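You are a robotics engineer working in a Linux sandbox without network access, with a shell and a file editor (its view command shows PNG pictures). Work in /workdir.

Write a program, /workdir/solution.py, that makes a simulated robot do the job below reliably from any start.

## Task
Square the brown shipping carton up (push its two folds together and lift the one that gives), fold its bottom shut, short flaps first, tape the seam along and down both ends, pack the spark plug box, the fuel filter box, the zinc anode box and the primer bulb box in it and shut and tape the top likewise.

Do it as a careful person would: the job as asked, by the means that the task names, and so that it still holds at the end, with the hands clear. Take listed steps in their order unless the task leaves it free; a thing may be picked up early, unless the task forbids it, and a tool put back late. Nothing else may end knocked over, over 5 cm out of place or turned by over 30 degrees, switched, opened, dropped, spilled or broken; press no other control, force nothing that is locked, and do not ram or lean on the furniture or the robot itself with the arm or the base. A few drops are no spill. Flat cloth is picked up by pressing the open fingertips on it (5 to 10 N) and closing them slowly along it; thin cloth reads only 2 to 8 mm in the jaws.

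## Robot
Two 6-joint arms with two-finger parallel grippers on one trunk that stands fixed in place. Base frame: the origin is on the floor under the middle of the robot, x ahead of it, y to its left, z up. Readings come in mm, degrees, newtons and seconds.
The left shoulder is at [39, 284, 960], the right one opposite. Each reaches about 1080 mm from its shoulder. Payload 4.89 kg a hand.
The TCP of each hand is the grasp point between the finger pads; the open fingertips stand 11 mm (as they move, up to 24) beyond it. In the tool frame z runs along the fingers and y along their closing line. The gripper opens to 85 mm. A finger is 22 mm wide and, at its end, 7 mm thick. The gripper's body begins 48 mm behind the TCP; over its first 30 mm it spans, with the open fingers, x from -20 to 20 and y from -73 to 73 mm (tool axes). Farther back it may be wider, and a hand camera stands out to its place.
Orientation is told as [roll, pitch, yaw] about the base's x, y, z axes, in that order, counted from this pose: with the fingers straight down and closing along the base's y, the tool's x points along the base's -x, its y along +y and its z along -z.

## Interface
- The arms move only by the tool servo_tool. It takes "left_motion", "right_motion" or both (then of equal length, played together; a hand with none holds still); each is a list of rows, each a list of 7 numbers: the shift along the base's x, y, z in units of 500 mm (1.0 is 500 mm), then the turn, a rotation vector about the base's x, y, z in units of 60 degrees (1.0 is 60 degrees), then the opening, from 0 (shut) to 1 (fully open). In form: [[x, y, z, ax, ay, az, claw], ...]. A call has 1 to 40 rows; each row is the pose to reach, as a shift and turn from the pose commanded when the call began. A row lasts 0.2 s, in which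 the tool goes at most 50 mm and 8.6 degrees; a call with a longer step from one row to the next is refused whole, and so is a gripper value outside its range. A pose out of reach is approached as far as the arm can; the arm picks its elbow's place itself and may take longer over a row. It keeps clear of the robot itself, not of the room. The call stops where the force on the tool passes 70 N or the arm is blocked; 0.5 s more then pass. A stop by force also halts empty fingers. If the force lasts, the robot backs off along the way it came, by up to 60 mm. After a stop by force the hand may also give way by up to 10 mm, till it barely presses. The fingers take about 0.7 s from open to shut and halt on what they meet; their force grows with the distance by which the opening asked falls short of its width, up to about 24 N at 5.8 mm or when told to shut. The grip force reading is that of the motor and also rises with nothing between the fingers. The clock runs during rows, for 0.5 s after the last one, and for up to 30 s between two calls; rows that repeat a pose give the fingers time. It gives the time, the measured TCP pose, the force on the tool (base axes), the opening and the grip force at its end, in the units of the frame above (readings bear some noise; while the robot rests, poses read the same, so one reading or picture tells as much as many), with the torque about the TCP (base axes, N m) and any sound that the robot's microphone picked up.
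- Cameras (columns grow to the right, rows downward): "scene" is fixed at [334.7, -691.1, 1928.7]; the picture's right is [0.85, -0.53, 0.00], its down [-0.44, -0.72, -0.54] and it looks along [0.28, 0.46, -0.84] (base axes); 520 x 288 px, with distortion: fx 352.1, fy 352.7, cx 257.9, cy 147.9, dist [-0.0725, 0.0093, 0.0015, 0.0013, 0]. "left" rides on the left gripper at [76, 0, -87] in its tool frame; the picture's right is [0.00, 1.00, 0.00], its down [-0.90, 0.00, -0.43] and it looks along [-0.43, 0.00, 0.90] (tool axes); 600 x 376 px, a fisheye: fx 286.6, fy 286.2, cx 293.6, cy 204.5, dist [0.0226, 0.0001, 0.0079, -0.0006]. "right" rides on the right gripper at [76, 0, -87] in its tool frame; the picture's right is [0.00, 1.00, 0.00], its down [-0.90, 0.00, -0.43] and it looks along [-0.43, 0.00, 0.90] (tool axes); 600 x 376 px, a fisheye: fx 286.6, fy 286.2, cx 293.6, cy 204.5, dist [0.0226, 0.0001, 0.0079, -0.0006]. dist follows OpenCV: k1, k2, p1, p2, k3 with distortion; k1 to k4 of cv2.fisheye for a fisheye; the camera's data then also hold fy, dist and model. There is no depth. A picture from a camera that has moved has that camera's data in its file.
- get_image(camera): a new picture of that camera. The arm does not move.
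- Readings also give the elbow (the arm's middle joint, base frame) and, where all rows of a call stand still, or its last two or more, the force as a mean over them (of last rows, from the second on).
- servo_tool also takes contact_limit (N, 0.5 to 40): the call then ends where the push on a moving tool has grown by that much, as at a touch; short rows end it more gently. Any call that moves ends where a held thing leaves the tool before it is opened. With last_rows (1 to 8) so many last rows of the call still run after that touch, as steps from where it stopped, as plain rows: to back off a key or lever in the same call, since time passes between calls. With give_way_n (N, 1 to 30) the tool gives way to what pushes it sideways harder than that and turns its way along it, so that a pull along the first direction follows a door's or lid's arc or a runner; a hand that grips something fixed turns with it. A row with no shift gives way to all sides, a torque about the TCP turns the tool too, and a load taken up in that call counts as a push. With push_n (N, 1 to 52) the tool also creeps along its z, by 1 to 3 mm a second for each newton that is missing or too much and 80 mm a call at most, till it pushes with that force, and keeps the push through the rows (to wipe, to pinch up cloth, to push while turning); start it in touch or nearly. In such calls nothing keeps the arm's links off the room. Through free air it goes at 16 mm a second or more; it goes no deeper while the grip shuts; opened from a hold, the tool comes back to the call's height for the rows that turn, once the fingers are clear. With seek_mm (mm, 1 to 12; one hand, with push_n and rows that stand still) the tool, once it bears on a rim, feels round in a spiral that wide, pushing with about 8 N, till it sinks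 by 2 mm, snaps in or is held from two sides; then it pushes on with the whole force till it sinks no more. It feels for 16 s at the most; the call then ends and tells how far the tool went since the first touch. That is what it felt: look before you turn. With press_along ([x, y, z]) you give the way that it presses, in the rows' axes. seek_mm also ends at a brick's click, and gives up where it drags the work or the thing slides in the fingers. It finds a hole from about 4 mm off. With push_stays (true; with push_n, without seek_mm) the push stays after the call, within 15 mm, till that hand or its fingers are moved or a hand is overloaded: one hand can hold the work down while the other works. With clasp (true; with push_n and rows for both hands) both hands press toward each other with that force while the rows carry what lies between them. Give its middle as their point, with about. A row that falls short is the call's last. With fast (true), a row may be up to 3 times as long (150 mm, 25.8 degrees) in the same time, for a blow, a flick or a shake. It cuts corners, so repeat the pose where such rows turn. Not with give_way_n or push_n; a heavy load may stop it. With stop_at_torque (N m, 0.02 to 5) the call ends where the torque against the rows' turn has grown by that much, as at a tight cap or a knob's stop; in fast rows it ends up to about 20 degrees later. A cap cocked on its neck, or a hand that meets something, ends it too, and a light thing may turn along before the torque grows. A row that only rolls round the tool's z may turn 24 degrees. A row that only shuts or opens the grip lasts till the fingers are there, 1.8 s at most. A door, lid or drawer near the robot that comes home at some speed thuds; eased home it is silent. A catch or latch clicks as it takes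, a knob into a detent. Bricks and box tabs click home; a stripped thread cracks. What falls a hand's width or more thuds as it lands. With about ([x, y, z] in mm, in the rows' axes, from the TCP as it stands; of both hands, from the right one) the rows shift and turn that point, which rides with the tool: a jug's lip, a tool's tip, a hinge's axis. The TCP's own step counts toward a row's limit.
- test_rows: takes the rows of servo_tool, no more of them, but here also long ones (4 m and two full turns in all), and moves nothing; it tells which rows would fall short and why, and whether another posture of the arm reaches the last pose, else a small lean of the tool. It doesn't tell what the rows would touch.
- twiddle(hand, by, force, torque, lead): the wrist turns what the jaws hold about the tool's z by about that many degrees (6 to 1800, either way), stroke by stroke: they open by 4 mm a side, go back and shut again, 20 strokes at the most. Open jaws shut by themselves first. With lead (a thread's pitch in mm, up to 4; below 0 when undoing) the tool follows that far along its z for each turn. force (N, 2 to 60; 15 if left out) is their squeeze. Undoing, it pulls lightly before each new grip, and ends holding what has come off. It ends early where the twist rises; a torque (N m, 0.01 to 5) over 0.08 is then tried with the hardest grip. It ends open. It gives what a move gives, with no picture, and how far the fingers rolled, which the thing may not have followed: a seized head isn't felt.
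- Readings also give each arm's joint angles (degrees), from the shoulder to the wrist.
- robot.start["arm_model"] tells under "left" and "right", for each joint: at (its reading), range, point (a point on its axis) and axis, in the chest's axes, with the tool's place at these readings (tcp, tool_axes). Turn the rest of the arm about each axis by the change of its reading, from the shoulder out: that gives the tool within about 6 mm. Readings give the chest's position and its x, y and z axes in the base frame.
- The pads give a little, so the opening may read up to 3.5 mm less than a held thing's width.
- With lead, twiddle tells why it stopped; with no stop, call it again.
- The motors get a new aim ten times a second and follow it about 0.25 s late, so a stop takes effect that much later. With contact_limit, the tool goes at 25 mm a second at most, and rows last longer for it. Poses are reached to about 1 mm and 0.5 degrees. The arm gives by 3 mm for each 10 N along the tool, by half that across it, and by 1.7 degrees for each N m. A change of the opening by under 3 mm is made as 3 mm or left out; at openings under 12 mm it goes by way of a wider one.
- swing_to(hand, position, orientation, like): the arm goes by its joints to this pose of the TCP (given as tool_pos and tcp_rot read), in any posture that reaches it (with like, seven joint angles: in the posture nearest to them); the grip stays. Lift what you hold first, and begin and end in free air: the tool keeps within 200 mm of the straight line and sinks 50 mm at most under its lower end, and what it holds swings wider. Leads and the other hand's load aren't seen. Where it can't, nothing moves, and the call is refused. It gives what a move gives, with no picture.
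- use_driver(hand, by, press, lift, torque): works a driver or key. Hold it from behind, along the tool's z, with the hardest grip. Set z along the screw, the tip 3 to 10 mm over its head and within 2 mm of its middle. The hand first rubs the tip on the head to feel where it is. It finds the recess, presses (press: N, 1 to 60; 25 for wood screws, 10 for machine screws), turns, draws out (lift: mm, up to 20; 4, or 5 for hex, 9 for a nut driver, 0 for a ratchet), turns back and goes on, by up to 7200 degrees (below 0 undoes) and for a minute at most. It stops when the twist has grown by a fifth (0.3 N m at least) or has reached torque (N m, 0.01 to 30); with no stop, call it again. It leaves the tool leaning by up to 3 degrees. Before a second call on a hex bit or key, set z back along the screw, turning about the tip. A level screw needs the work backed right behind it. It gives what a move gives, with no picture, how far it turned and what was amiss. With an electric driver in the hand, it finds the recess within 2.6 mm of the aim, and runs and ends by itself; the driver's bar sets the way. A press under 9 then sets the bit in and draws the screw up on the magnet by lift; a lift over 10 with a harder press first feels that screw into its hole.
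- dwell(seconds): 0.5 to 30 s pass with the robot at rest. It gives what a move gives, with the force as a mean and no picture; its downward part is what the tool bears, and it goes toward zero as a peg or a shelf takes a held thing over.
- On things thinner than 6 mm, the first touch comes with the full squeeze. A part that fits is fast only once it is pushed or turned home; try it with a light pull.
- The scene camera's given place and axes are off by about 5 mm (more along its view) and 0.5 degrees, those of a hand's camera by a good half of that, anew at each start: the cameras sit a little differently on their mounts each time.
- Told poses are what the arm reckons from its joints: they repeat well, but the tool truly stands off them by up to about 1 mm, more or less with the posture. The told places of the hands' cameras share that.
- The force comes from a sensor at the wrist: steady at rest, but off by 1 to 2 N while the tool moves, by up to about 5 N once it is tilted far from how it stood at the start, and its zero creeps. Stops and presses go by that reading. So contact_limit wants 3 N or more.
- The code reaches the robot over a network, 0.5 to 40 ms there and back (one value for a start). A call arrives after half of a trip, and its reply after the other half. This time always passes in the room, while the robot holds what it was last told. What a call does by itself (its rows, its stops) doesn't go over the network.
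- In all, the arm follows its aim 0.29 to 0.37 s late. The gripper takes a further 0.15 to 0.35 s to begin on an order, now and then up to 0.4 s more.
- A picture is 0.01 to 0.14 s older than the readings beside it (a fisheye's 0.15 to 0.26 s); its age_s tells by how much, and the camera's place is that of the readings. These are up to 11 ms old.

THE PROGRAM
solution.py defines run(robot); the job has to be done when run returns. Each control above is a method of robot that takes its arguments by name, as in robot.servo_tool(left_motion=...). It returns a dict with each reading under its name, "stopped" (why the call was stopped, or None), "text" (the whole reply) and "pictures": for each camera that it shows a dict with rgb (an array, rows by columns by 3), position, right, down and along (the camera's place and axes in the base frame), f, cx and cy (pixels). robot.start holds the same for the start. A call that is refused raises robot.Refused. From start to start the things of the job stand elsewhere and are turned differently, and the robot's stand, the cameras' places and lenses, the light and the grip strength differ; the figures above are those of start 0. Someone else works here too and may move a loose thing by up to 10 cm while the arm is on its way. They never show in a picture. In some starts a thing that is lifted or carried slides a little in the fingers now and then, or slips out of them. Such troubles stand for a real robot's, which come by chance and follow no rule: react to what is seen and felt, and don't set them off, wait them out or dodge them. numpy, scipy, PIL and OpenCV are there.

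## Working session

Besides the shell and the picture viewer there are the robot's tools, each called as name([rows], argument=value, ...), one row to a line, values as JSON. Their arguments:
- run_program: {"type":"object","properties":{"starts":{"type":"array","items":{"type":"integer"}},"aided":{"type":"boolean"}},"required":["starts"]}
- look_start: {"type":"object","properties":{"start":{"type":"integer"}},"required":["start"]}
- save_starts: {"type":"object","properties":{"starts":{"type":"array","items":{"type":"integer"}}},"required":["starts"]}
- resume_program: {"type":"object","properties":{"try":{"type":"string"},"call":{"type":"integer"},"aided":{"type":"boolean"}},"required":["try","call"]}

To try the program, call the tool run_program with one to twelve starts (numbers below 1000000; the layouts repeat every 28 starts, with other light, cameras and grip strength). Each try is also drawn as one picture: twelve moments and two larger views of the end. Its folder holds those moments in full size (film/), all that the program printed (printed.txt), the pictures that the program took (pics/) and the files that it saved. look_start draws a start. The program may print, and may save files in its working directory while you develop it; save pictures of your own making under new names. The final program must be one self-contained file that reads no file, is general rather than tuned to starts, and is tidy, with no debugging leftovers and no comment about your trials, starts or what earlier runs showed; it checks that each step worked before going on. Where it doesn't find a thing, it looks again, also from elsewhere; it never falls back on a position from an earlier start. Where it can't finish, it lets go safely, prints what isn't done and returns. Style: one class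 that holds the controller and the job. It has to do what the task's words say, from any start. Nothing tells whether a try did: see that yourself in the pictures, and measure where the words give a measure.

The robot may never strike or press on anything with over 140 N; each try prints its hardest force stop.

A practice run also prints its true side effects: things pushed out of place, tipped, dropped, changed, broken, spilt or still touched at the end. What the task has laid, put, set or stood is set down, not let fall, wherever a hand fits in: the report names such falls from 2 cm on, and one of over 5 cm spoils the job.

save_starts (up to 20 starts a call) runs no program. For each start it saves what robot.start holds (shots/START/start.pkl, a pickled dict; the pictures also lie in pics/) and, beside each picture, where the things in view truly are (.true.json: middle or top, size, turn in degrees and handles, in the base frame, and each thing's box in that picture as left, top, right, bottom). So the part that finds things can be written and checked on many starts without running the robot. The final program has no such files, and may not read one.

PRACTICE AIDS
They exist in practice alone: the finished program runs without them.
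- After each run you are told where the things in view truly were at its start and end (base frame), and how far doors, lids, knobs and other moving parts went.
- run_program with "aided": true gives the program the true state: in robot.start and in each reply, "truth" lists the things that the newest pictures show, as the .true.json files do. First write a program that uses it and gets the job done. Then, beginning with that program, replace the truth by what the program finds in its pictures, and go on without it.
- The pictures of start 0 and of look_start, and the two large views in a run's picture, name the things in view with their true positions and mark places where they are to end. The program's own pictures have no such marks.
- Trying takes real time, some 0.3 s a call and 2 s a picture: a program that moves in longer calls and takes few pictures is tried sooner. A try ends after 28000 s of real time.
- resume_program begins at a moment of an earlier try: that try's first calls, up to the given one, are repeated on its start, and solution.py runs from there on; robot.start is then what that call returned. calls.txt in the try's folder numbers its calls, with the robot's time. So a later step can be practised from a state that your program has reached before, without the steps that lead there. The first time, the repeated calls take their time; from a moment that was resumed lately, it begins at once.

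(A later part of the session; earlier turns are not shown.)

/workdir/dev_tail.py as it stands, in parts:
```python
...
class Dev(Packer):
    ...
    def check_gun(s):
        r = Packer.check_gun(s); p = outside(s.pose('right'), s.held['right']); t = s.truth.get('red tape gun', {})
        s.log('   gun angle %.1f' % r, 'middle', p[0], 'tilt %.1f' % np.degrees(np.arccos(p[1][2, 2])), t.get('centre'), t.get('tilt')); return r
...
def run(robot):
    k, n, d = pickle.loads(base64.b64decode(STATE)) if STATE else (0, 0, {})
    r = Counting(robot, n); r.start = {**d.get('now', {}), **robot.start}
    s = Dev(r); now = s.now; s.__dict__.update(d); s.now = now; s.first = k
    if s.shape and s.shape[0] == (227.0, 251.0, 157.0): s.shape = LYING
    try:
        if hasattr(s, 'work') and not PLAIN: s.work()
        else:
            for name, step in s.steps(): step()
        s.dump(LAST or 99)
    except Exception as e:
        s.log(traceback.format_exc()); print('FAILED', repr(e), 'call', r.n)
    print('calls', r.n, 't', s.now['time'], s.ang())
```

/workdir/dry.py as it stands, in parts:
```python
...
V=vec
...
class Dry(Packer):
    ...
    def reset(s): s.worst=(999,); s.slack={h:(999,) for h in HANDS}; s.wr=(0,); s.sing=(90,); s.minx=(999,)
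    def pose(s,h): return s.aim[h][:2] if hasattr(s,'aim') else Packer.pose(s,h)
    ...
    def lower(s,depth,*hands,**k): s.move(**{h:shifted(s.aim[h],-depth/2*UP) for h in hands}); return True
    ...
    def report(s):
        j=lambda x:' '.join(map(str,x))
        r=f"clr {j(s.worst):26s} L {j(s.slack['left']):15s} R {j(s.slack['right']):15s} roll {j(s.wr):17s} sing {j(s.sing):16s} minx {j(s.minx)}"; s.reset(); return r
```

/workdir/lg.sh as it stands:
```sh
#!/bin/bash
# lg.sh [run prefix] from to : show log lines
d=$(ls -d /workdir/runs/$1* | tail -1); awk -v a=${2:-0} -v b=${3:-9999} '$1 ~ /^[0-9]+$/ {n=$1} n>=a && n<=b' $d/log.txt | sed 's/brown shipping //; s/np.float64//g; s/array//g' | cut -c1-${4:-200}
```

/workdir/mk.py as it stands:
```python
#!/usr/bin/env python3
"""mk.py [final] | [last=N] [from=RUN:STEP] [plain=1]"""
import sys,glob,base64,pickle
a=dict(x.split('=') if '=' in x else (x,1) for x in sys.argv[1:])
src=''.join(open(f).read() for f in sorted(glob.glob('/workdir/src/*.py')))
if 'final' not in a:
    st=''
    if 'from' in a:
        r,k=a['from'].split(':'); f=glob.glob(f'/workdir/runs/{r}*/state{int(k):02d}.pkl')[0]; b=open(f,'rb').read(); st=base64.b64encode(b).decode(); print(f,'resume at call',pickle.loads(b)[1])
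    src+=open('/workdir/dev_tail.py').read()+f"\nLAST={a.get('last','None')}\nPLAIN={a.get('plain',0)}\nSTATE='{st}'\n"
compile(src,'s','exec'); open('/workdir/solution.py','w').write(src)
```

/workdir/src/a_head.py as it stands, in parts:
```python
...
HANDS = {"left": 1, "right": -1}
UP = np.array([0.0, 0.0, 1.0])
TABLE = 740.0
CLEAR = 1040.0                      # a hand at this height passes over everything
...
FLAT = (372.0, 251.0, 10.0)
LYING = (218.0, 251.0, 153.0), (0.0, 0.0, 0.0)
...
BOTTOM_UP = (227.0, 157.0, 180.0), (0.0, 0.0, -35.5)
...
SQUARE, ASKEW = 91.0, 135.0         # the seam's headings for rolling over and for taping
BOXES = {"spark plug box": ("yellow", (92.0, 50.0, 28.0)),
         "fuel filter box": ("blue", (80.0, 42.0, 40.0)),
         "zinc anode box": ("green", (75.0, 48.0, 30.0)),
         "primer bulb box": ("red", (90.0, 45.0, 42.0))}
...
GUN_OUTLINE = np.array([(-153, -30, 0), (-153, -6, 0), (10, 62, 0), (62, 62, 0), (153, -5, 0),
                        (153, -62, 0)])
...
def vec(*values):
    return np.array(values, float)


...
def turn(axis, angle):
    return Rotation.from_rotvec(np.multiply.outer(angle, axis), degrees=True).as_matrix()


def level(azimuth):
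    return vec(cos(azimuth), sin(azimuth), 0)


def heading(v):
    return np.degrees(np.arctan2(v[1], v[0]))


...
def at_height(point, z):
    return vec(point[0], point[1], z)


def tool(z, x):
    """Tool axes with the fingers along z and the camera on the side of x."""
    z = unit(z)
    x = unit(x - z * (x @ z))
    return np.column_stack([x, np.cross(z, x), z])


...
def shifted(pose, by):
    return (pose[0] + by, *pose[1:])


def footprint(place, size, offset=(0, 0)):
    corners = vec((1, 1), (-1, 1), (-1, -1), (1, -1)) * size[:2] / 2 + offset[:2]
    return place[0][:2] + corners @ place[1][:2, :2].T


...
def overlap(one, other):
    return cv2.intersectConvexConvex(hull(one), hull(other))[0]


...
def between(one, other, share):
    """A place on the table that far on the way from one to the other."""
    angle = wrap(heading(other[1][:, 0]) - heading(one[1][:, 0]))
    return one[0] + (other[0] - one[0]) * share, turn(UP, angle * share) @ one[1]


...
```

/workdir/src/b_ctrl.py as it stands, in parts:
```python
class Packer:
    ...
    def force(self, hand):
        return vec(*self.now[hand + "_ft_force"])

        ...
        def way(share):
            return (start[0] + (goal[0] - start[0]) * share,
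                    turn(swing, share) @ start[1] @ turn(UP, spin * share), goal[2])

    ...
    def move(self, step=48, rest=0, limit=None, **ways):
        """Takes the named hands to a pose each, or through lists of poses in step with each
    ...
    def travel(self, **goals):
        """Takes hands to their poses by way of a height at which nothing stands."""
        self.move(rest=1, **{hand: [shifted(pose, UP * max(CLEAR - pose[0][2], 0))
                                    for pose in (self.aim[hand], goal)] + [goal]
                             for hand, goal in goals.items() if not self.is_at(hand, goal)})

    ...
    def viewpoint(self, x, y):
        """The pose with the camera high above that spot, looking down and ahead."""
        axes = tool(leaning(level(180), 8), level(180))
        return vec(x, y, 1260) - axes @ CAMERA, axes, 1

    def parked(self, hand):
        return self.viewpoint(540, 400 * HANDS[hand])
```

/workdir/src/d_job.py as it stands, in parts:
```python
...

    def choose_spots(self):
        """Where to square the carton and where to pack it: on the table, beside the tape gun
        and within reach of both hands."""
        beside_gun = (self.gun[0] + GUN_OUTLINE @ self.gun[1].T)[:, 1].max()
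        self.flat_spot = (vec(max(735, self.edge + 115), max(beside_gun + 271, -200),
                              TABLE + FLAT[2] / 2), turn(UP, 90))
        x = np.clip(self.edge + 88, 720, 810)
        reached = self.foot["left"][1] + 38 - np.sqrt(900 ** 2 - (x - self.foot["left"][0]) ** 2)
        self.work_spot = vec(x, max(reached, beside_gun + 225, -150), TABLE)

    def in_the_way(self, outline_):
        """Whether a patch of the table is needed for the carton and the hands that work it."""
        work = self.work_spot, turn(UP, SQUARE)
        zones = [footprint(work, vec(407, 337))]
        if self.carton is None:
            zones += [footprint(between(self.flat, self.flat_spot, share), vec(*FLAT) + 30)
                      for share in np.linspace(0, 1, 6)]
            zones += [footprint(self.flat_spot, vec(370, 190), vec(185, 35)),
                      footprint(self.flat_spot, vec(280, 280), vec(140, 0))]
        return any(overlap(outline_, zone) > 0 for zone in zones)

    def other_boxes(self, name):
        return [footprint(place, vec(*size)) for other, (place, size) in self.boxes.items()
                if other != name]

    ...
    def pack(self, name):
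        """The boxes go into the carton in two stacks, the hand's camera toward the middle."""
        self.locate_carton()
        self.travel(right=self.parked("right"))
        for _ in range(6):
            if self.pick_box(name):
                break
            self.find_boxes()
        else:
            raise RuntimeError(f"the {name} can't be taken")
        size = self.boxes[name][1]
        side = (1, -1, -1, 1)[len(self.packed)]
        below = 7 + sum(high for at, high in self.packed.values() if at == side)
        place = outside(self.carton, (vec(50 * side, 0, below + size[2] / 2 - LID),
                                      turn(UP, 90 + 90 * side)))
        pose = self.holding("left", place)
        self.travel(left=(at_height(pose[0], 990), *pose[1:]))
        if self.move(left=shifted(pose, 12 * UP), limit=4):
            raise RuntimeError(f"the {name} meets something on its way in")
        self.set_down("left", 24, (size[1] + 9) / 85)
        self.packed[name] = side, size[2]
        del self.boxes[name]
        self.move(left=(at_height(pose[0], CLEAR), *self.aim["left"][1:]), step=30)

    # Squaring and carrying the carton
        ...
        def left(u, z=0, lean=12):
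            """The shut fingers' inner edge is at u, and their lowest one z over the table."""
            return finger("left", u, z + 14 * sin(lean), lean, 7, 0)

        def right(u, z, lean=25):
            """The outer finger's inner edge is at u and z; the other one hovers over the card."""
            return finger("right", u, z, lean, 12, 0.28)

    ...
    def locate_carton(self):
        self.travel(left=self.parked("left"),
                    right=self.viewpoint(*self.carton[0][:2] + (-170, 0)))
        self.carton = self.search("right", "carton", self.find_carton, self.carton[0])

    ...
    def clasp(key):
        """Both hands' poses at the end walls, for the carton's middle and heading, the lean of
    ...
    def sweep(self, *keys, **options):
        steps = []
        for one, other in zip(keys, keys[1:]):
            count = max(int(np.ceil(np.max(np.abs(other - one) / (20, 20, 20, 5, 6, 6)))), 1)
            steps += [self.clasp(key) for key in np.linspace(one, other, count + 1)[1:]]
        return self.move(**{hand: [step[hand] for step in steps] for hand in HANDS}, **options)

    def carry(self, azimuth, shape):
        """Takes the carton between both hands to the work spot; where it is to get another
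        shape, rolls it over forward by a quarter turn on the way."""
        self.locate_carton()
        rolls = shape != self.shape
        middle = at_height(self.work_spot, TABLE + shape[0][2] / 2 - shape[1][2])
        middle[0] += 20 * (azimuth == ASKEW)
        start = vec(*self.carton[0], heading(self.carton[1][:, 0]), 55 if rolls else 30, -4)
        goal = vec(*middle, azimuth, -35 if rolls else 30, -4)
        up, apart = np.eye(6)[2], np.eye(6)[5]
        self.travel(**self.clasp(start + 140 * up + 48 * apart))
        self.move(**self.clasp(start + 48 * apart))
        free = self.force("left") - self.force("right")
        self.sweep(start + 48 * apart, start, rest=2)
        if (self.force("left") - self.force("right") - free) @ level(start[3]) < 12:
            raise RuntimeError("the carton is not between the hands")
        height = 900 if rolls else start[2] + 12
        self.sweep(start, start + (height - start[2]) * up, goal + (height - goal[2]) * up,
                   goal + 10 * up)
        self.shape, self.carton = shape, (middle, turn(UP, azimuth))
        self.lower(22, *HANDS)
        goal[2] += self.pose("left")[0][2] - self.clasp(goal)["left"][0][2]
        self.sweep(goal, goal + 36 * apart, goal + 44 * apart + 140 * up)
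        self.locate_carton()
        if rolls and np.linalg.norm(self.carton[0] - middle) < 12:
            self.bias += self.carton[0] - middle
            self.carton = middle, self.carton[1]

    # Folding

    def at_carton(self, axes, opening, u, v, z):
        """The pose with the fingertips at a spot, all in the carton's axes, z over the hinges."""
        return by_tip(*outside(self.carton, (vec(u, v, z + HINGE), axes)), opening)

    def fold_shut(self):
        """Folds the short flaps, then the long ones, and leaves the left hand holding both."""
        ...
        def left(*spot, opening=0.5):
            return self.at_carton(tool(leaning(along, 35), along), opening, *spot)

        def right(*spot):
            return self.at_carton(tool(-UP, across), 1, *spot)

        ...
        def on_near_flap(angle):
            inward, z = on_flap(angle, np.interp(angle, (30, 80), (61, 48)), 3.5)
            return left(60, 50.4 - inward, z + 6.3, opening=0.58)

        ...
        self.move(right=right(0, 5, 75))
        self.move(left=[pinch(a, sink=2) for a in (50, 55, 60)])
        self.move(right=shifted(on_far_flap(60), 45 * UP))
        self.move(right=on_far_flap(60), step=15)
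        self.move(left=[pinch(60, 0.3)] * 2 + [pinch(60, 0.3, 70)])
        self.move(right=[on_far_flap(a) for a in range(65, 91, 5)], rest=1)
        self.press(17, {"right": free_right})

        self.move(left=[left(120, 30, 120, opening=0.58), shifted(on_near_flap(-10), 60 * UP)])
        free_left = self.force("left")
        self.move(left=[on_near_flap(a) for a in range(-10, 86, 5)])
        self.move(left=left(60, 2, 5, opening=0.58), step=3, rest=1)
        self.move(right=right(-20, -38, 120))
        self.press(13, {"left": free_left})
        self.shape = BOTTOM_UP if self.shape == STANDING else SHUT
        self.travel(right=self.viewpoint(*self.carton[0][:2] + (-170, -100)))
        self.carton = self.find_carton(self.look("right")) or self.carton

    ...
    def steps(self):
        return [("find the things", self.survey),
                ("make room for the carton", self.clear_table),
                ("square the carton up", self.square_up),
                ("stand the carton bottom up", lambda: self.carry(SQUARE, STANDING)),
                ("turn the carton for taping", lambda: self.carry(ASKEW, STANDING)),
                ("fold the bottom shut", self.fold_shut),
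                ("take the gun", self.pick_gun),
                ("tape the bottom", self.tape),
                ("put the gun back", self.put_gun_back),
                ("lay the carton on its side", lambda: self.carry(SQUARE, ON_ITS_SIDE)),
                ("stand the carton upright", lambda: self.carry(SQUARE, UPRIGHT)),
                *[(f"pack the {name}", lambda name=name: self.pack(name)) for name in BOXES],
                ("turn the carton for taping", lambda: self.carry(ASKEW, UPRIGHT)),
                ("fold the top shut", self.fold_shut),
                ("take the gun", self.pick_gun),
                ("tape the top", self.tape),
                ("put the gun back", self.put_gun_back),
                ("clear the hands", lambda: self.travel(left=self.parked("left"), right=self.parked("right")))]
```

```bash
cd /workdir && python3 - <<'E'
def sub(f,a,b):
    s=open(f).read(); assert s.count(a)==1,(f,a,s.count(a)); open(f,'w').write(s.replace(a,b))
f='src/d_job.py'; s=open(f).read()
a=s.index('    def carry(self'); b=s.index('    # Folding')
new='''    def carry(self, azimuth, shape):
        """Takes the carton between both hands to the work spot; where it is to get another
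        shape, rolls it over forward by a quarter turn on the way."""
        def key(place, its_shape, lean):
            return vec(*place[0] + 0.7 * place[1] @ its_shape[1], heading(place[1][:, 0]), lean, -4)

        def off(at):
            return at + vec(*100 * level(at[3] + 90) + 140 * UP, 0, 0, 48)

        self.locate_carton()
        rolls = shape != self.shape
        middle = at_height(self.work_spot, TABLE + shape[0][2] / 2 - shape[1][2])
        middle[0] += 8 * (azimuth == ASKEW)
        start = key(self.carton, self.shape, 55 if rolls else 27)
        goal = key((middle, turn(UP, azimuth)), shape, -35 if rolls else 27)
        up, apart = np.eye(6)[2], 48 * np.eye(6)[5]
        self.travel(**self.clasp(off(start)))
        self.move(**self.clasp(start + apart))
        free = self.force("left") - self.force("right")
        self.sweep(start + apart, start, rest=2)
        if (self.force("left") - self.force("right") - free) @ level(start[3]) < 12:
            raise RuntimeError("the carton is not between the hands")
        height = 900 if rolls else start[2] + 12
        self.sweep(start, start + (height - start[2]) * up, goal + (height - goal[2]) * up,
                   goal + 10 * up)
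        self.shape, self.carton = shape, (middle, turn(UP, azimuth))
        self.lower(22, *HANDS)
        goal[2] += self.pose("left")[0][2] - self.clasp(goal)["left"][0][2]
        self.sweep(goal, goal + 0.75 * apart, off(goal))
        self.locate_carton()
        if rolls and np.linalg.norm(self.carton[0] - middle) < 12:
            self.bias += self.carton[0] - middle
            self.carton = middle, self.carton[1]

'''
open(f,'w').write(s[:a]+new+s[b:])
sub(f,'''        self.move(left=[left(120, 30, 120, opening=0.58), shifted(on_near_flap(-10), 60 * UP)])
''','''        self.move(left=[left(160, 0, 80, opening=0.58),
                        shifted(on_near_flap(-10), 85 * self.carton[1][:, 0])])
''')
sub(f,"self.move(right=right(-20, -38, 120))","self.move(right=right(-20, -38, 40))")
sub(f,"self.travel(right=self.viewpoint(*self.carton[0][:2] + (-170, -100)))","self.move(right=self.viewpoint(*self.carton[0][:2] + (-170, -100)), rest=1)")
sub(f,'''                ("lay the carton on its side"''','''                ("turn the carton back", lambda: self.carry(SQUARE, BOTTOM_UP)),
                ("lay the carton on its side"''')
E
cat > t13.py <<'E'
from dry import *
import dry,sys
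for a in sys.argv[1:]:
    x,y=map(float,a.split(',')); az=ASKEW
    s=Dry(); s.work_spot=V(x,y,TABLE); s.gun=(V(x+100,-520,769),turn(UP,10)); s.shape=LYING; s.carton=(V(x+27,-150,818.5),turn(UP,91))
    s.boxes={n:((V(700,300,760),turn(UP,0)),BOXES[n][1]) for n in BOXES}
    def pick(n): s.held['left']=(V(-12,0,5),np.diag([1,-1,-1])); s.travel(left=(V(700,300,840),tool(-UP,level(180)),0)); return True
    s.pick_box=pick
    s.travel(left=s.parked('left'),right=s.parked('right')); s.reset(); print(a)
    for k,(n,f) in enumerate(s.steps()):
        if k<3: continue
        f(); r=s.report()
        if 'gun' not in n: print('  %2d %-6s'%(k,n[:6]),r)
E
python3 t13.py 720,-150 810,-39 810,-100;  cat src/*.py | grep -n "def carry\|def fold_shut\|def pack"; ./lg.sh 029 0 49 150 | grep -A2 "pick_box.*grip" | head -12
```

```text
720,-150
   3 stand  clr 231 fin fin carry:845      L 91 carry:849    R 111 carry:849   roll 121 r carry:842   sing 31 r carry:842   minx 361 r carry:842
   4 turn t clr 213 w3 el locat:803        L 203 carry:842   R 76 locat:803    roll 173 r locat:803   sing 43 r carry:842   minx 308 l carry:854
   5 fold t clr 34 fin w3 fold_:904        L 203 fold_:894   R 96 fold_:894    roll 56 l fold_:914    sing 59 l fold_:914   minx 361 l fold_:914
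   7 tape t clr 63 w2 fin tape:1068        L 145 hold_:1000  R 113 tape:1045   roll 140 r tape:1040   sing 42 r tape:1045   minx 255 r tape:1043
   9 turn t clr 213 w2 up carry:842        L 203 carry:842   R 69 carry:843    roll 173 r carry:842   sing 43 r carry:849   minx 308 l carry:842
  10 lay th clr 231 fin fin carry:845      L 115 carry:849   R 136 carry:849   roll 124 r carry:842   sing 30 r carry:842   minx 330 r carry:842
  11 stand  clr 231 fin fin carry:845      L 91 carry:849    R 112 carry:849   roll 128 r carry:842   sing 29 r carry:842   minx 301 r carry:842
  12 pack t clr 192 cam fin pack:719       L 13 pack:719     R 149 pack:706    roll 121 l set_d:701   sing 88 l pack:706    minx 470 l pack:706
  13 pack t clr 153 w2 w3 pack:719         L -34 pack:719    R 149 locat:803   roll 121 l locat:803   sing 87 l locat:803   minx 470 l locat:803
  14 pack t clr 153 w2 w3 locat:803        L -34 locat:803   R 149 locat:803   roll 55 l set_d:701    sing 88 l locat:803   minx 470 l locat:803
  15 pack t clr 153 w2 w3 locat:803        L -34 locat:803   R 149 locat:803   roll 121 l set_d:701   sing 88 l locat:803   minx 470 l locat:803
  16 turn t clr 192 cam fin locat:803      L 13 locat:803    R 85 carry:854    roll 173 r locat:803   sing 43 r carry:842   minx 308 l carry:854
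  17 fold t clr 34 fin w3 fold_:904        L 203 fold_:894   R 96 fold_:894    roll 56 l fold_:914    sing 59 l fold_:914   minx 361 l fold_:914
  19 tape t clr 63 w2 fin tape:1068        L 161 hold_:1000  R 137 tape:1045   roll 140 r tape:1040   sing 42 r tape:1045   minx 255 r tape:1043
  21 clear  clr 411 sh sh <lamb:1093       L 203 <lamb:1093  R 202 <lamb:1093  roll 149 r <lamb:1093  sing 56 r <lamb:1093  minx 452 r <lamb:1093
810,-39
   3 stand  clr 231 fin fin carry:845      L 27 carry:849    R 22 carry:849    roll 114 r carry:842   sing 33 r carry:842   minx 451 l carry:842
   4 turn t clr 231 fin fin carry:845      L 203 carry:842   R -10 carry:854   roll 162 r locat:803   sing 43 r carry:849   minx 389 l carry:854
   5 fold t clr 34 fin w3 fold_:904        L 203 fold_:894   R -20 fold_:912   roll 61 l fold_:915    sing 61 l fold_:904   minx 449 l fold_:914
   7 tape t clr 28 el w3 round:1034        L 101 hold_:1000  R 30 tape:1045    roll 140 r tape:1040   sing 42 r tape:1045   minx 255 r tape:1043
   9 turn t clr 231 fin fin carry:845      L 203 carry:842   R -19 carry:843   roll 162 r carry:842   sing 43 r carry:849   minx 389 l carry:842
  10 lay th clr 231 fin fin carry:845      L 52 carry:849    R 44 carry:842    roll 100 r carry:842   sing 41 r carry:842   minx 429 l carry:842
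  11 stand  clr 231 fin fin carry:845      L 27 carry:849    R 23 carry:849    roll 101 r carry:842   sing 41 r carry:842   minx 416 l carry:842
  12 pack t clr 329 cam fin pack:719       L 2 pack:719      R 44 pack:706     roll 111 l set_d:701   sing 87 r pack:706    minx 470 l pack:706
  13 pack t clr 291 cam w3 locat:803       L -36 pack:719    R 44 locat:803    roll 111 l locat:803   sing 87 r locat:803   minx 470 l locat:803
  14 pack t clr 291 w3 w3 locat:803        L -36 locat:803   R 44 locat:803    roll 64 l set_d:701    sing 87 r locat:803   minx 470 l locat:803
  15 pack t clr 291 w3 w3 locat:803        L -36 locat:803   R 44 locat:803    roll 111 l set_d:701   sing 87 r locat:803   minx 470 l locat:803
  16 turn t clr 231 fin fin carry:845      L 2 locat:803     R -5 carry:854    roll 162 r locat:803   sing 43 r carry:849   minx 389 l carry:854
  17 fold t clr 34 fin w3 fold_:904        L 203 fold_:894   R -15 fold_:894   roll 61 l fold_:915    sing 61 l fold_:904   minx 449 l fold_:914
  19 tape t clr 42 el w3 tape:1068         L 118 hold_:1000  R 49 tape:1045    roll 140 r tape:1040   sing 42 r tape:1045   minx 255 r tape:1043
  21 clear  clr 411 sh sh <lamb:1093       L 203 <lamb:1093  R 194 <lamb:1093  roll 153 r <lamb:1093  sing 57 r <lamb:1093  minx 470 l <lamb:1093
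810,-100
   3 stand  clr 231 fin fin carry:845      L 16 carry:849    R 24 carry:849    roll 114 r carry:842   sing 33 r carry:842   minx 451 l carry:842
   4 turn t clr 230 w3 el locat:803        L 203 carry:842   R -8 carry:854    roll 167 r locat:803   sing 43 r carry:849   minx 392 l carry:854
   5 fold t clr 34 fin w3 fold_:904        L 180 fold_:921   R 4 fold_:912     roll 59 l fold_:915    sing 65 l fold_:904   minx 450 l fold_:914
   7 tape t clr 43 el w3 round:1034        L 83 hold_:1000   R 31 tape:1045    roll 140 r tape:1040   sing 42 r tape:1045   minx 255 r tape:1043
   9 turn t clr 231 fin fin carry:845      L 203 carry:842   R -18 carry:843   roll 167 r carry:842   sing 43 r carry:849   minx 392 l carry:842
  10 lay th clr 231 fin fin carry:845      L 41 carry:849    R 50 carry:849    roll 108 r carry:842   sing 36 r carry:842   minx 436 l carry:842
  11 stand  clr 231 fin fin carry:845      L 17 carry:849    R 25 carry:849    roll 109 r carry:842   sing 35 r carry:842   minx 421 r carry:842
  12 pack t clr 278 cam fin pack:719       L -28 pack:719    R 68 pack:706     roll 115 l set_d:701   sing 88 l pack:706    minx 470 l pack:706
  13 pack t clr 240 w2 w3 pack:719         L -69 pack:719    R 68 locat:803    roll 115 l locat:803   sing 88 l locat:803   minx 470 l locat:803
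  14 pack t clr 240 w2 w3 locat:803        L -69 locat:803   R 68 locat:803    roll 61 l set_d:701    sing 88 l locat:803   minx 470 l locat:803
  15 pack t clr 240 w2 w3 locat:803        L -69 locat:803   R 68 locat:803    roll 115 l set_d:701   sing 88 l locat:803   minx 470 l locat:803
  16 turn t clr 231 fin fin carry:845      L -28 locat:803   R -3 carry:854    roll 167 r locat:803   sing 43 r carry:849   minx 392 l carry:854
  17 fold t clr 34 fin w3 fold_:904        L 196 fold_:921   R 13 fold_:894    roll 59 l fold_:915    sing 65 l fold_:904   minx 450 l fold_:914
  19 tape t clr 53 w2 fin tape:1068        L 99 hold_:1000   R 51 tape:1045    roll 140 r tape:1040   sing 42 r tape:1045   minx 255 r tape:1043
  21 clear  clr 411 sh sh <lamb:1093       L 203 <lamb:1093  R 194 <lamb:1093  roll 153 r <lamb:1093  sing 57 r <lamb:1093  minx 470 l <lamb:1093
703:    def pack(self, name):
826:    def carry(self, azimuth, shape):
866:    def fold_shut(self):
8 t14 pick_box:667>grip:353 L 654,306,767 F 0.2,0.0,0.2 g50 R 698,-420,1185 F -0.3,0.9,-0.5 g85 | 775,-45,742 -90.0 0 W2 B0,-,0,0 T0,-,0,0  
9 t16 clear_table:601>pick_box:674 L 654,306,829 F 0.5,0.0,-1.8 g50 R 698,-420,1185 F -0.3,0.3,-0.4 g85 | 775,-45,742 -90.0 0 W2 B0,-,0,0 T0,-,0,0  
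10 t19 clear_table:602>put_box:680 L 641,301,787 F 0.0,0.1,-1.3 g50 R 697,-420,1185 F -0.1,0.1,-0.6 g85 | 775,-45,742 -90.0 0 W2 B0,-,0,0 T0,-,0,0  
--
20 t41 pick_box:667>grip:353 L 648,139,777 F 0.1,-0.1,0.2 g44 R 697,-420,1185 F -0.3,0.5,-0.3 g85 | 775,-45,742 -90.0 0 W2 B0,-,0,0 T0,-,0,0  
21 t42 clear_table:601>pick_box:674 L 648,139,839 F 0.0,-0.1,-1.2 g44 R 697,-420,1185 F -1.0,0.3,-0.5 g85 | 775,-45,742 -90.0 0 W2 B0,-,0,0 T0,-,0,0  
22 t47 clear_table:602>put_box:680 L 627,390,798 F 0.0,0.1,-0.8 g44 R 697,-420,1185 F -0.6,0.2,-0.2 g85 | 775,-45,742 -90.0 0 W2 B0,-,0,0 T0,-,0,0  
--
32 t67 pick_box:667>grip:353 L 781,240,775 F 0.6,0.0,0.0 g42 R 697,-420,1185 F -0.3,0.1,-0.3 g85 | 775,-45,742 -90.0 0 W2 B0,-,0,0 T0,-,0,0  
33 t69 clear_table:601>pick_box:674 L 781,240,837 F 0.6,-0.2,-1.2 g42 R 698,-420,1185 F -0.2,0.3,-0.4 g85 | 775,-45,742 -90.0 0 W2 B0,-,0,0 T0,-,0,0  
34 t70 clear_table:602>put_box:680 L 834,238,795 F 0.3,-0.3,-0.4 g42 R 697,-420,1185 F -0.6,-0.1,0.1 g85 | 775,-45,742 -90.0 0 W2 B0,-,0,0 T0,-,0,0  
```

```bash
cd /workdir && python3 - <<'E'
def sub(f,a,b):
    s=open(f).read(); assert s.count(a)==1,(f,a,s.count(a)); open(f,'w').write(s.replace(a,b))
f='src/d_job.py'; s=open(f).read()
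a=s.index('    def choose_spots(self'); b=s.index('    def other_boxes')
new='''    def choose_spots(self):
        """Where to square, pack and tape the carton: on the table, beside the tape gun and
        within reach of the hands."""
        beside_gun = (self.gun[0] + GUN_OUTLINE @ self.gun[1].T)[:, 1].max()
        self.flat_spot = (vec(max(735, self.edge + 115), max(beside_gun + 271, -200),
                              TABLE + FLAT[2] / 2), turn(UP, 90))
        x, y = np.clip(self.edge + 84, 725, 805), max(beside_gun + 225, -150)
        reached = self.foot["left"][1] + 38 - np.sqrt(895 ** 2 - (x - self.foot["left"][0]) ** 2)
        self.spots = {SQUARE: vec(x, max(y, reached), TABLE), ASKEW: vec(x, max(y, -115), TABLE)}

    def in_the_way(self, patch):
        """Whether a patch of the table is needed for the carton and the hands that work it."""
        zones = [footprint((spot, turn(UP, azimuth)), vec(407, 337 if azimuth == SQUARE else 200))
                 for azimuth, spot in self.spots.items()]
        if self.carton is None:
            zones += [footprint(between(self.flat, self.flat_spot, share), vec(*FLAT) + 30)
                      for share in np.linspace(0, 1, 6)]
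            zones += [footprint(self.flat_spot, vec(370, 190), vec(185, 35)),
                      footprint(self.flat_spot, vec(280, 280), vec(140, 0))]
        return any(overlap(patch, zone) > 0 for zone in zones)

'''
open(f,'w').write(s[:a]+new+s[b:])
sub('src/b_ctrl.py','self.work_spot','self.spots')
sub(f,'''at_height(self.work_spot, TABLE + shape[0][2] / 2 - shape[1][2])
        middle[0] += 8 * (azimuth == ASKEW)
''','''self.spots[azimuth] + (shape[0][2] / 2 - shape[1][2]) * UP
        gap = 48 if self.shape == LYING else 30
''')
sub(f,"140 * UP, 0, 0, 48)","140 * UP, 0, 0, gap)")
sub(f,"48 * np.eye(6)[5]","gap * np.eye(6)[5]")
sub(f,"goal + 0.75 * apart","goal + apart")
sub(f,'''        self.travel(left=(at_height(pose[0], 990), *pose[1:]))
        if self.move(left=shifted(pose, 12 * UP), limit=4):
            raise RuntimeError(f"the {name} meets something on its way in")
''','''        above = at_height(pose[0], 885), *pose[1:]
        entry = at_height(above[0] + self.carton[1][:, 0] * 45 * (side < 0), 970), *pose[1:]
        self.move(left=[shifted(self.aim["left"], UP * (970 - self.aim["left"][0][2])), entry], rest=1)
        if self.move(left=[above, shifted(pose, 12 * UP)], limit=4):
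            raise RuntimeError(f"the {name} meets something on its way in")
''')
sub(f,'''        self.move(left=(at_height(pose[0], CLEAR), *self.aim["left"][1:]), step=30)
''','''        opening = self.aim["left"][2]
        self.move(left=[(*above[:2], opening), (*entry[:2], opening)], step=30)
        self.move(left=shifted(self.aim["left"], vec(-60, 80, CLEAR - 970)))
''')
E
cat > t13.py <<'E'
from dry import *
import dry,sys
for a in sys.argv[1:]:
    edge,gy=map(float,a.split(',')); az=ASKEW
    s=Dry(); s.edge=edge; s.gun=(V(edge+230,gy,769),turn(UP,10)); s.choose_spots(); s.shape=LYING; s.carton=(s.flat_spot[0]+(0,50,73.5),turn(UP,91))
    s.boxes={n:((V(700,300,760),turn(UP,0)),BOXES[n][1]) for n in BOXES}
    def pick(n): s.held['left']=(V(-12,0,5),np.diag([1,-1,-1])); s.travel(left=(V(700,300,840),tool(-UP,level(180)),0)); return True
    s.pick_box=pick
    s.travel(left=s.parked('left'),right=s.parked('right')); s.reset(); print(a,s.spots)
    for k,(n,f) in enumerate(s.steps()):
        if k<3: continue
        f(); r=s.report()
        if k in (3,4,5,7,9,11,12,13,16,17,19): print('  %2d %-6s'%(k,n[:6]),r[:112])
E
python3 t13.py 600,-560 726,-560 726,-430;  cat src/*.py | grep -n "def carry\|def fold_shut\|def pack"
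```

```text
600,-560 {91.0: array([ 725., -141.,  740.]), 135.0: array([ 725., -115.,  740.])}
   3 stand  clr 231 fin fin carry:849      L 88 carry:853    R 106 carry:853   roll 123 r carry:846   sing 30 r carry:846   
   4 turn t clr 218 w3 el locat:807        L 203 carry:846   R 84 carry:858    roll 169 r locat:807   sing 43 r carry:846   
   5 fold t clr 34 fin w3 fold_:908        L 203 fold_:898   R 89 fold_:898    roll 57 l fold_:918    sing 62 l fold_:918   
   7 tape t clr 58 w2 fin tape:1072        L 162 hold_:1004  R 119 tape:1049   roll 140 r tape:1044   sing 42 r tape:1049   
   9 turn t clr 226 w3 el carry:846        L 203 carry:846   R 88 carry:847    roll 169 r carry:846   sing 43 r carry:853   
  11 stand  clr 231 fin fin carry:849      L 89 carry:853    R 108 carry:853   roll 121 r carry:846   sing 31 r carry:846   
  12 pack t clr 227 cam fin pack:721       L 40 pack:721     R 143 pack:706    roll 120 l set_d:701   sing 88 l pack:706    
  13 pack t clr 185 w3 fin pack:722        L 14 pack:722     R 143 locat:807   roll 117 l locat:807   sing 88 l locat:807   
  16 turn t clr 227 w3 up locat:807        L 103 locat:807   R 90 carry:858    roll 169 r locat:807   sing 43 r carry:846   
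  17 fold t clr 34 fin w3 fold_:908        L 203 fold_:898   R 89 fold_:898    roll 57 l fold_:918    sing 62 l fold_:918   
  19 tape t clr 58 w2 fin tape:1072        L 179 hold_:1004  R 142 tape:1049   roll 140 r tape:1044   sing 42 r tape:1049   
726,-560 {91.0: array([805., -38., 740.]), 135.0: array([ 805., -115.,  740.])}
   3 stand  clr 231 fin fin carry:849      L 32 carry:853    R 27 carry:853    roll 114 r carry:846   sing 33 r carry:846   
   4 turn t clr 212 w3 el locat:807        L 203 carry:846   R 5 carry:858     roll 168 r locat:807   sing 43 r carry:853   
   5 fold t clr 34 fin w3 fold_:908        L 183 fold_:925   R 20 fold_:898    roll 59 l fold_:918    sing 66 l fold_:908   
   7 tape t clr 54 el w3 round:1038        L 90 hold_:1004   R 43 tape:1049    roll 140 r tape:1044   sing 42 r tape:1049   
   9 turn t clr 216 w3 el carry:846        L 203 carry:846   R 8 carry:847     roll 168 r carry:846   sing 43 r carry:853   
  11 stand  clr 231 fin fin carry:849      L 33 carry:853    R 28 carry:853    roll 98 r carry:847    sing 42 r carry:846   
  12 pack t clr 344 cam fin pack:721       L 31 pack:721     R 47 pack:706     roll 111 l set_d:701   sing 87 r pack:706    
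  13 pack t clr 311 w3 fin pack:722        L 14 pack:722     R 47 locat:807    roll 107 l locat:807   sing 87 r locat:807   
  16 turn t clr 219 w3 el locat:807        L 90 locat:807    R 10 carry:858    roll 168 r locat:807   sing 43 r carry:853   
  17 fold t clr 34 fin w3 fold_:908        L 198 fold_:925   R 20 fold_:898    roll 59 l fold_:918    sing 66 l fold_:908   
  19 tape t clr 55 w2 fin tape:1072        L 106 hold_:1004  R 64 tape:1049    roll 140 r tape:1044   sing 42 r tape:1049   
726,-430 {91.0: array([805., -38., 740.]), 135.0: array([ 805., -115.,  740.])}
   3 stand  clr 231 fin fin carry:849      L 32 carry:853    R 21 locat:807    roll 99 r carry:847    sing 42 r carry:846   
   4 turn t clr 212 w3 el locat:807        L 203 carry:846   R 5 carry:858     roll 168 r locat:807   sing 43 r carry:853   
   5 fold t clr 34 fin w3 fold_:908        L 183 fold_:925   R 20 fold_:898    roll 59 l fold_:918    sing 66 l fold_:908   
   7 tape t clr 54 el w3 round:1038        L 90 hold_:1004   R 43 tape:1049    roll 140 r tape:1044   sing 42 r tape:1049   
   9 turn t clr 216 w3 el carry:846        L 203 carry:846   R 8 carry:847     roll 168 r carry:846   sing 43 r carry:853   
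  11 stand  clr 231 fin fin carry:849      L 33 carry:853    R 28 carry:853    roll 98 r carry:847    sing 42 r carry:846   
  12 pack t clr 344 cam fin pack:721       L 31 pack:721     R 47 pack:706     roll 111 l set_d:701   sing 87 r pack:706    
  13 pack t clr 311 w3 fin pack:722        L 14 pack:722     R 47 locat:807    roll 107 l locat:807   sing 87 r locat:807   
  16 turn t clr 219 w3 el locat:807        L 90 locat:807    R 10 carry:858    roll 168 r locat:807   sing 43 r carry:853   
  17 fold t clr 34 fin w3 fold_:908        L 198 fold_:925   R 20 fold_:898    roll 59 l fold_:918    sing 66 l fold_:908   
  19 tape t clr 55 w2 fin tape:1072        L 106 hold_:1004  R 64 tape:1049    roll 140 r tape:1044   sing 42 r tape:1049   
703:    def pack(self, name):
830:    def carry(self, azimuth, shape):
870:    def fold_shut(self):
```

```bash
cd /workdir && sed -i 's/    if s.shape and s.shape\[0\] == (227.0, 251.0, 157.0): s.shape = LYING/&\n    if k and not s.spots: s.choose_spots()/' dev_tail.py && sed -i 's/^        r = Packer.check_gun(s); p/        s.look("left"); r = Packer.check_gun(s); p/' dev_tail.py && ./mk.py from=033:3 last=12 plain=1
```

```text
/workdir/runs/033_start20/state03.pkl resume at call 83
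```

resume_program(try="033_start20", call=83, aided=true)

```text
start 20: the program ran to its end; ended at 478 s after 149 calls; force stops 0; side effects: none; picture: runs/036_start20/film.png
truly, at the start (base frame, mm): brown shipping carton middle [775.0, -45.0, 742.0], turned -90.0 degrees; spark plug box middle [653.0, 298.0, 754.0], turned 78.0 degrees; brown shipping carton inside top [730.0, -45.0, 818.0], turned -90.0 degrees; fuel filter box middle [782.0, 233.0, 760.0], turned -82.0 degrees; zinc anode box middle [946.0, 152.0, 755.0], turned -36.0 degrees; primer bulb box middle [643.0, 135.0, 761.0], turned 31.0 degrees; brown shipping carton back bottom flap middle [686.0, -195.0, 751.0], turned to 0.0 degrees (shut 90.0, open 0.0); brown shipping carton back wall middle [775.0, -195.0, 751.0], turned to 178.0 degrees (shut 90.0, open 0.0); brown shipping carton front bottom flap middle [686.0, -45.0, 742.0], turned to 0.0 degrees (shut 90.0, open 0.0); brown shipping carton left bottom flap middle [690.0, -10.0, 748.0], turned to 0.0 degrees (shut 90.0, open 0.0); brown shipping carton back top flap middle [864.0, -195.0, 751.0], turned to 0.0 degrees (shut 90.0, open 0.0); brown shipping carton left wall middle [775.0, -10.0, 748.0], turned to 2.0 degrees (shut 90.0, open 0.0); red tape gun middle [794.0, -456.0, 769.0], turned 10.0 degrees; brown shipping carton front top flap middle [864.0, -45.0, 742.0], turned to 0.0 degrees (shut 90.0, open 0.0); brown shipping carton left top flap middle [860.0, -10.0, 748.0], turned to 0.0 degrees (shut 90.0, open 0.0)
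truly, at the end (base frame, mm): brown shipping carton middle [802.0, -140.0, 792.0], turned -89.0 degrees; spark plug box middle [649.0, 300.0, 754.0], turned -180.0 degrees; brown shipping carton inside top [725.0, -141.0, 748.0], turned -89.0 degrees; fuel filter box middle [834.0, 230.0, 760.0], turned -90.0 degrees; zinc anode box middle [923.0, 308.0, 755.0], turned -36.0 degrees; primer bulb box middle [633.0, 390.0, 761.0], turned 180.0 degrees; brown shipping carton left top flap middle [724.0, -30.0, 877.0], turned to 1.4 degrees (shut 90.0, open 0.0); brown shipping carton front top flap middle [801.0, -140.0, 881.0], turned to 0.5 degrees (shut 90.0, open 0.0); brown shipping carton back top flap middle [648.0, -142.0, 881.0], turned to 0.4 degrees (shut 90.0, open 0.0); brown shipping carton right top flap middle [726.0, -252.0, 877.0], turned to 1.1 degrees (shut 90.0, open 0.0); brown shipping carton left wall middle [724.0, -29.0, 792.0], turned to 89.5 degrees (shut 90.0, open 0.0); brown shipping carton back wall middle [648.0, -142.0, 793.0], turned to 90.5 degrees (shut 90.0, open 0.0); brown shipping carton left bottom flap middle [724.0, -67.0, 745.0], turned to 89.7 degrees (shut 90.0, open 0.0)
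truly, parts that move: brown shipping carton back bottom flap turns from 90 (shut) to 0 (open) degrees: 0 at the start, 0 to 90.3 on the way, 90 at the end; brown shipping carton back wall turns from 90 (shut) to 0 (open) degrees: 178 at the start, 89.9 to 178 on the way, 90.5 at the end; brown shipping carton front bottom flap turns from 90 (shut) to 0 (open) degrees: 0 at the start, 0 to 90.3 on the way, 90 at the end; brown shipping carton left bottom flap turns from 90 (shut) to 0 (open) degrees: 0 at the start, 0 to 93.5 on the way, 89.7 at the end; brown shipping carton back top flap turns from 90 (shut) to 0 (open) degrees: 0 at the start, -1.1 to 1 on the way, 0.4 at the end; brown shipping carton left wall turns from 90 (shut) to 0 (open) degrees: 2 at the start, 2 to 90.1 on the way, 89.5 at the end; brown shipping carton front top flap turns from 90 (shut) to 0 (open) degrees: 0 at the start, -0.2 to 1.7 on the way, 0.5 at the end; brown shipping carton left top flap turns from 90 (shut) to 0 (open) degrees: 0 at the start, 0 to 2.4 on the way, 1.4 at the end
calls 232 t 477.6 802,-140,792 -89.0 90 W90 B90,90,90,90 T1,1,0,0
```

```bash
cd /workdir && ./lg.sh 036 125 232 200 | sed 's/roll_on:[0-9]*>roll:[0-9]*/roll/; s/W9. B90,90,90,90.*T[-0-9,]*//; s/L [0-9,-]* F \([^ ]*\) g[0-9]* R/L \1 R/' | grep -v "PIC\|carry\|locate" | cut -c1-135
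```

```text
125 t270 fold_shut:928>press:373 L 0.8,0.8,9.7 R 764,-103,967 F -0.6,-0.1,-0.9 g85 | 666,-171,866 -44.0 90 W90 B90,90,89,90 T0,-0,2,1  
126 t271 fold_shut:928>press:373 L 0.6,1.2,11.3 R 764,-103,968 F -0.7,0.1,-1.1 g85 | 666,-171,866 -44.0 90   
127 t273 go:1153>fold_shut:930 L 1.1,1.5,11.0 R 641,-216,1185 F -0.7,0.2,-1.0 g85 | 666,-171,866 -44.0 90   
   carton None expected [ 724.5 -116.4  865.5] 666,-171,866 -44.0 90 
== step 6 call 128 t 272.9
-- take the gun
129 t280 pick_gun:948>travel:379 L 1.4,1.4,11.0 R 744,-481,899 F -1.4,0.5,-1.7 g51 | 666,-171,866 -44.0 90   
131 t281 go:1153>pick_gun:952 L 1.2,2.0,11.2 R 740,-482,820 F -1.7,0.4,-1.9 g51 | 666,-171,866 -44.0 90   
132 t283 go:1153>pick_gun:953 L 1.4,1.9,10.9 R 739,-482,769 F -1.7,0.5,-1.9 g51 | 666,-171,866 -44.0 90   
133 t285 pick_gun:955>grip:360 L 1.7,1.7,10.6 R 740,-482,770 F -1.5,0.7,-2.1 g22 | 666,-171,866 -44.0 90   
135 t287 go:1153>pick_gun:960 L 1.3,1.8,11.0 R 739,-482,848 F -2.0,0.0,-6.2 g22 | 666,-171,866 -44.0 90   
136 t291 go:1153>pick_gun:961 L 1.3,2.0,11.2 R 600,-499,1089 F -0.1,-0.3,-3.8 g22 | 666,-171,866 -44.0 90   
== step 7 call 136 t 290.8
-- tape the bottom
137 t297 go:1153>tape:1044 L 2.0,1.8,10.3 R 600,-500,1089 F -0.7,-0.3,-5.0 g22 | 666,-171,866 -44.0 90   
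138 t301 go:1153>tape:1047 L 1.5,1.8,11.0 R 600,-500,1090 F -1.4,0.7,-6.9 g22 | 666,-171,866 -44.0 90   
139 t303 go:1153>tape:1047 L 1.6,1.8,11.0 R 600,-500,1090 F -1.9,0.3,-7.0 g22 | 666,-171,866 -44.0 90   
140 t305 go:1153>tape:1047 L 1.5,1.4,10.9 R 600,-500,1090 F -1.0,-0.9,-6.5 g22 | 666,-171,866 -44.0 90   
141 t307 go:1153>tape:1047 L 1.6,1.8,10.9 R 600,-500,1091 F -1.0,-1.1,-6.9 g22 | 666,-171,866 -44.0 90   
142 t310 go:1153>tape:1049 L 1.7,0.8,10.7 R 897,-285,1084 F -1.2,-1.8,-6.8 g22 | 666,-171,866 -44.0 90   
   gun angle 1.9 middle [ 897.6 -282.6 1026.7] tilt 91.9 [895.0, -282.0, 1023.0] 90
145 t311 go:1153>tape:1052 L 1.1,1.6,11.2 R 897,-285,1033 F -0.8,-1.3,-6.0 g22 | 666,-171,866 -44.0 90   
146 t313 roll L 1.1,1.7,10.9 R 879,-268,1036 F 1.4,-4.4,-5.9 g22 | 666,-171,866 -44.0 90   
147 t315 roll L 1.0,2.0,10.9 R 880,-268,1066 F 1.4,-3.8,-7.2 g22 | 666,-171,866 -44.0 90   
148 t317 roll L 0.8,2.2,11.4 R 879,-268,1086 F 1.8,-4.2,-7.2 g22 | 666,-171,866 -44.0 90  heard: rip 
149 t320 roll L 1.6,1.7,10.8 R 873,-262,1108 F -1.0,-1.3,-6.2 g22 | 666,-171,866 -44.0 90   
150 t321 roll L 1.7,1.7,10.8 R 873,-262,1106 F -0.5,-2.0,-4.3 g22 | 666,-171,866 -44.0 90   
   gun angle 1.5 middle [ 871.8 -261.2 1049.9] tilt 89.8 [870.0, -260.0, 1046.0] 88
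153 t324 roll L 1.9,1.6,10.2 R 833,-223,1115 F -0.6,-1.9,-0.7 g22 | 666,-171,866 -44.0 90  heard: rip, rip 
   gun angle 1.6 middle [ 835.6 -225.7 1058.6] tilt 90.2 [834.0, -225.0, 1054.0] 89
156 t326 roll L 1.7,1.6,10.3 R 787,-178,1124 F -1.4,-2.0,-2.9 g22 | 666,-171,866 -44.0 90  heard: rip 
   gun angle 1.0 middle [ 794.3 -185.8 1069.3] tilt 89.6 [793.0, -185.0, 1064.0] 88
159 t329 roll L 1.9,1.8,10.4 R 740,-132,1130 F -1.5,-0.9,-4.2 g22 | 666,-171,866 -44.0 90  heard: rip 
160 t330 roll L 1.6,1.4,10.3 R 740,-132,1130 F -1.4,-1.2,-3.5 g22 | 666,-171,866 -44.0 90   
161 t334 tape:1060>hold_aside:1004 L 1.0,-1.1,0.4 R 740,-133,1130 F -1.7,-0.8,-2.6 g22 | 666,-171,866 -44.0 90  heard: rip 
162 t336 tape:1060>hold_aside:1007 L 0.6,-0.9,5.7 R 740,-133,1130 F -1.7,-0.7,-2.5 g22 | 666,-171,866 -44.0 90   
163 t337 hold_aside:1008>press:373 L -0.3,-0.7,10.9 R 740,-132,1130 F -1.4,-0.7,-2.7 g22 | 666,-171,866 -44.0 90   
164 t338 hold_aside:1008>press:373 L -0.4,-1.0,11.8 R 740,-132,1130 F -1.7,-0.7,-3.1 g22 | 666,-171,866 -44.0 90   
165 t339 hold_aside:1008>press:373 L -0.7,-0.6,13.6 R 740,-132,1130 F -1.4,-0.7,-2.9 g22 | 666,-171,866 -44.0 90   
   gun angle 0.8 middle [ 752.8 -144.9 1077.1] tilt 89.9 [752.0, -145.0, 1072.0] 89
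168 t342 roll L -0.2,1.0,13.3 R 668,-62,1129 F -1.1,-1.2,-0.1 g22 | 666,-171,866 -44.0 90  heard: rip, rip 
169 t343 roll L -0.5,1.0,13.5 R 667,-62,1129 F -1.2,-1.3,-2.0 g22 | 666,-171,866 -44.0 90   
   gun angle 0.3 middle [ 692.1  -86.7 1086.3] tilt 89.9 [693.0, -88.0, 1081.0] 89
172 t345 roll L -0.1,1.0,13.6 R 600,5,1104 F -1.4,-0.3,-1.1 g22 | 666,-171,866 -44.0 90  heard: rip 
   gun angle -0.5 middle [ 633.   -29.  1075.6] tilt 89.4 [636.0, -31.0, 1071.0] 90
175 t348 roll L -0.6,0.9,13.4 R 541,62,1058 F -1.2,-0.1,-3.0 g22 | 666,-171,866 -44.0 90  heard: rip 
176 t350 roll L 0.1,0.7,13.3 R 523,80,1050 F -4.3,3.2,-0.5 g22 | 666,-171,866 -44.0 90   
177 t352 roll L 1.5,-1.4,13.0 R 524,78,1018 F -2.6,1.4,-7.1 g22 | 669,-173,866 -43.0 90  heard: rip 
178 t354 roll L 1.4,-1.4,13.2 R 525,77,1018 F -5.1,3.8,-5.8 g22 | 669,-173,866 -43.0 90  heard: rip 
179 t356 roll L 1.7,-1.4,13.1 R 525,78,993 F -4.0,2.5,-6.2 g22 | 669,-173,866 -43.0 90  heard: rip 
180 t357 tape:1068>roll:1019 L 1.8,-1.5,13.0 R 534,69,1005 F -5.2,3.3,-6.4 g22 | 669,-173,866 -43.0 90   
181 t358 tape:1068>roll:1019 L 1.6,-1.6,13.1 R 543,60,1017 F -3.4,2.9,-6.9 g22 | 669,-173,866 -43.0 90   
182 t360 tape:1068>roll:1019 L 1.8,-1.8,13.4 R 553,49,1028 F -3.7,1.8,-6.9 g22 | 669,-173,866 -43.0 90   
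183 t361 tape:1068>roll:1019 L 1.6,-1.4,12.9 R 563,40,1037 F -5.3,3.8,-6.3 g22 | 669,-173,866 -43.0 90  heard: snap 
184 t362 go:1153>tape:1071 L 1.4,-1.6,13.1 R 549,54,1027 F -1.4,0.0,-6.5 g22 | 669,-173,866 -43.0 90   
185 t367 go:1153>tape:1072 L 0.6,-0.6,13.7 R 746,-139,1194 F -1.6,-0.3,-6.6 g22 | 669,-173,866 -43.0 90   
186 t370 go:1153>tape:1073 L 1.0,-0.2,13.4 R 600,-500,1090 F 0.0,0.1,-4.2 g22 | 669,-173,866 -43.0 90   
187 t374 go:1153>tape:1074 L 0.8,0.4,-0.7 R 600,-500,1090 F 0.1,0.3,-4.2 g22 | 669,-173,866 -43.0 90   
== step 8 call 187 t 374.3
-- put the gun back
188 t382 go:1153>put_gun_back:985 L 0.8,0.5,-0.9 R 600,-500,1090 F 0.3,-0.3,-4.9 g22 | 669,-173,866 -43.0 90   
   gun angle 0.0 middle [ 638.5 -475.7 1047.8] tilt 45.2 [641.0, -476.0, 1044.0] 45
191 t385 go:1153>put_gun_back:990 L 0.4,0.7,-0.9 R 736,-482,794 F -1.8,-0.6,-5.9 g22 | 669,-173,866 -43.0 90   
192 t388 set_down:698>lower:364 L 0.7,0.6,-0.8 R 736,-483,770 F -0.6,0.5,-3.3 g22 | 669,-173,866 -43.0 90 OP stopped in row 12 (right h
193 t390 set_down:701>grip:360 L 0.5,0.8,-0.7 R 736,-483,770 F -0.7,-0.2,-1.5 g51 | 669,-173,866 -43.0 90   
194 t391 go:1153>put_gun_back:992 L 0.5,0.8,-0.3 R 736,-483,899 F -1.6,0.0,-1.2 g51 | 669,-173,866 -43.0 90   
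== step 9 call 194 t 391.0
-- turn the carton back
   carton (([ 722.8, -115.5,  865.5]), (136.3)) expected [ 724.5 -116.4  865.5] 669,-173,866 -43.0 90 
   carton (([ 725.6, -140.6,  865.5]), (92.4)) expected [ 725.  -141.   865.5] 647,-142,866 -88.0 90 
== step 10 call 204 t 418.2
-- lay the carton on its side
   carton (([ 725.7, -140.5,  865.5]), (92.4)) expected [ 725.6 -140.6  865.5] 647,-142,866 -88.0 90 
   carton None expected [ 725.  -141.   818.5] 727,-141,895 -89.0 180 
213 t443 search:545>travel:379 L 0.6,0.6,-0.7 R 724,-23,1185 F 0.4,-0.3,-0.3 g85 | 727,-141,895 -89.0 180   
   carton None expected [ 725.  -141.   818.5] 727,-141,895 -89.0 180 
215 t446 search:545>travel:379 L 0.7,0.6,-0.4 R 742,-271,1185 F -0.2,0.1,-0.9 g85 | 727,-141,895 -89.0 180   
   carton (([ 721.6, -140.1,  818.5]), (90.2)) expected [ 725.  -141.   818.5] 727,-141,895 -89.0 180 
== step 11 call 216 t 445.6
-- stand the carton upright
   carton None expected [ 725.  -141.   818.5] 727,-141,895 -89.0 180 
219 t450 search:545>travel:379 L 0.3,0.3,-0.7 R 724,-23,1185 F -0.4,-0.5,-0.2 g85 | 727,-141,895 -89.0 180   
   carton None expected [ 725.  -141.   818.5] 727,-141,895 -89.0 180 
221 t453 search:545>travel:379 L 0.6,0.4,-0.8 R 742,-271,1185 F 0.1,-0.1,-0.4 g85 | 727,-141,895 -89.0 180   
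   carton (([ 724.9, -141.3,  818.5]), (90.2)) expected [ 725.  -141.   818.5] 727,-141,895 -89.0 180 
   carton None expected [ 725.  -141.   794.5] 802,-140,792 -89.0 90 
231 t478 search:545>travel:379 L 0.4,0.5,-0.7 R 724,-23,1184 F 0.5,-0.4,-0.2 g85 | 802,-140,792 -89.0 90   
   carton (([ 726.6, -141.5,  794.5]), (90.7)) expected [ 725.  -141.   794.5] 802,-140,792 -89.0 90 
== step 12 call 232 t 477.6
```

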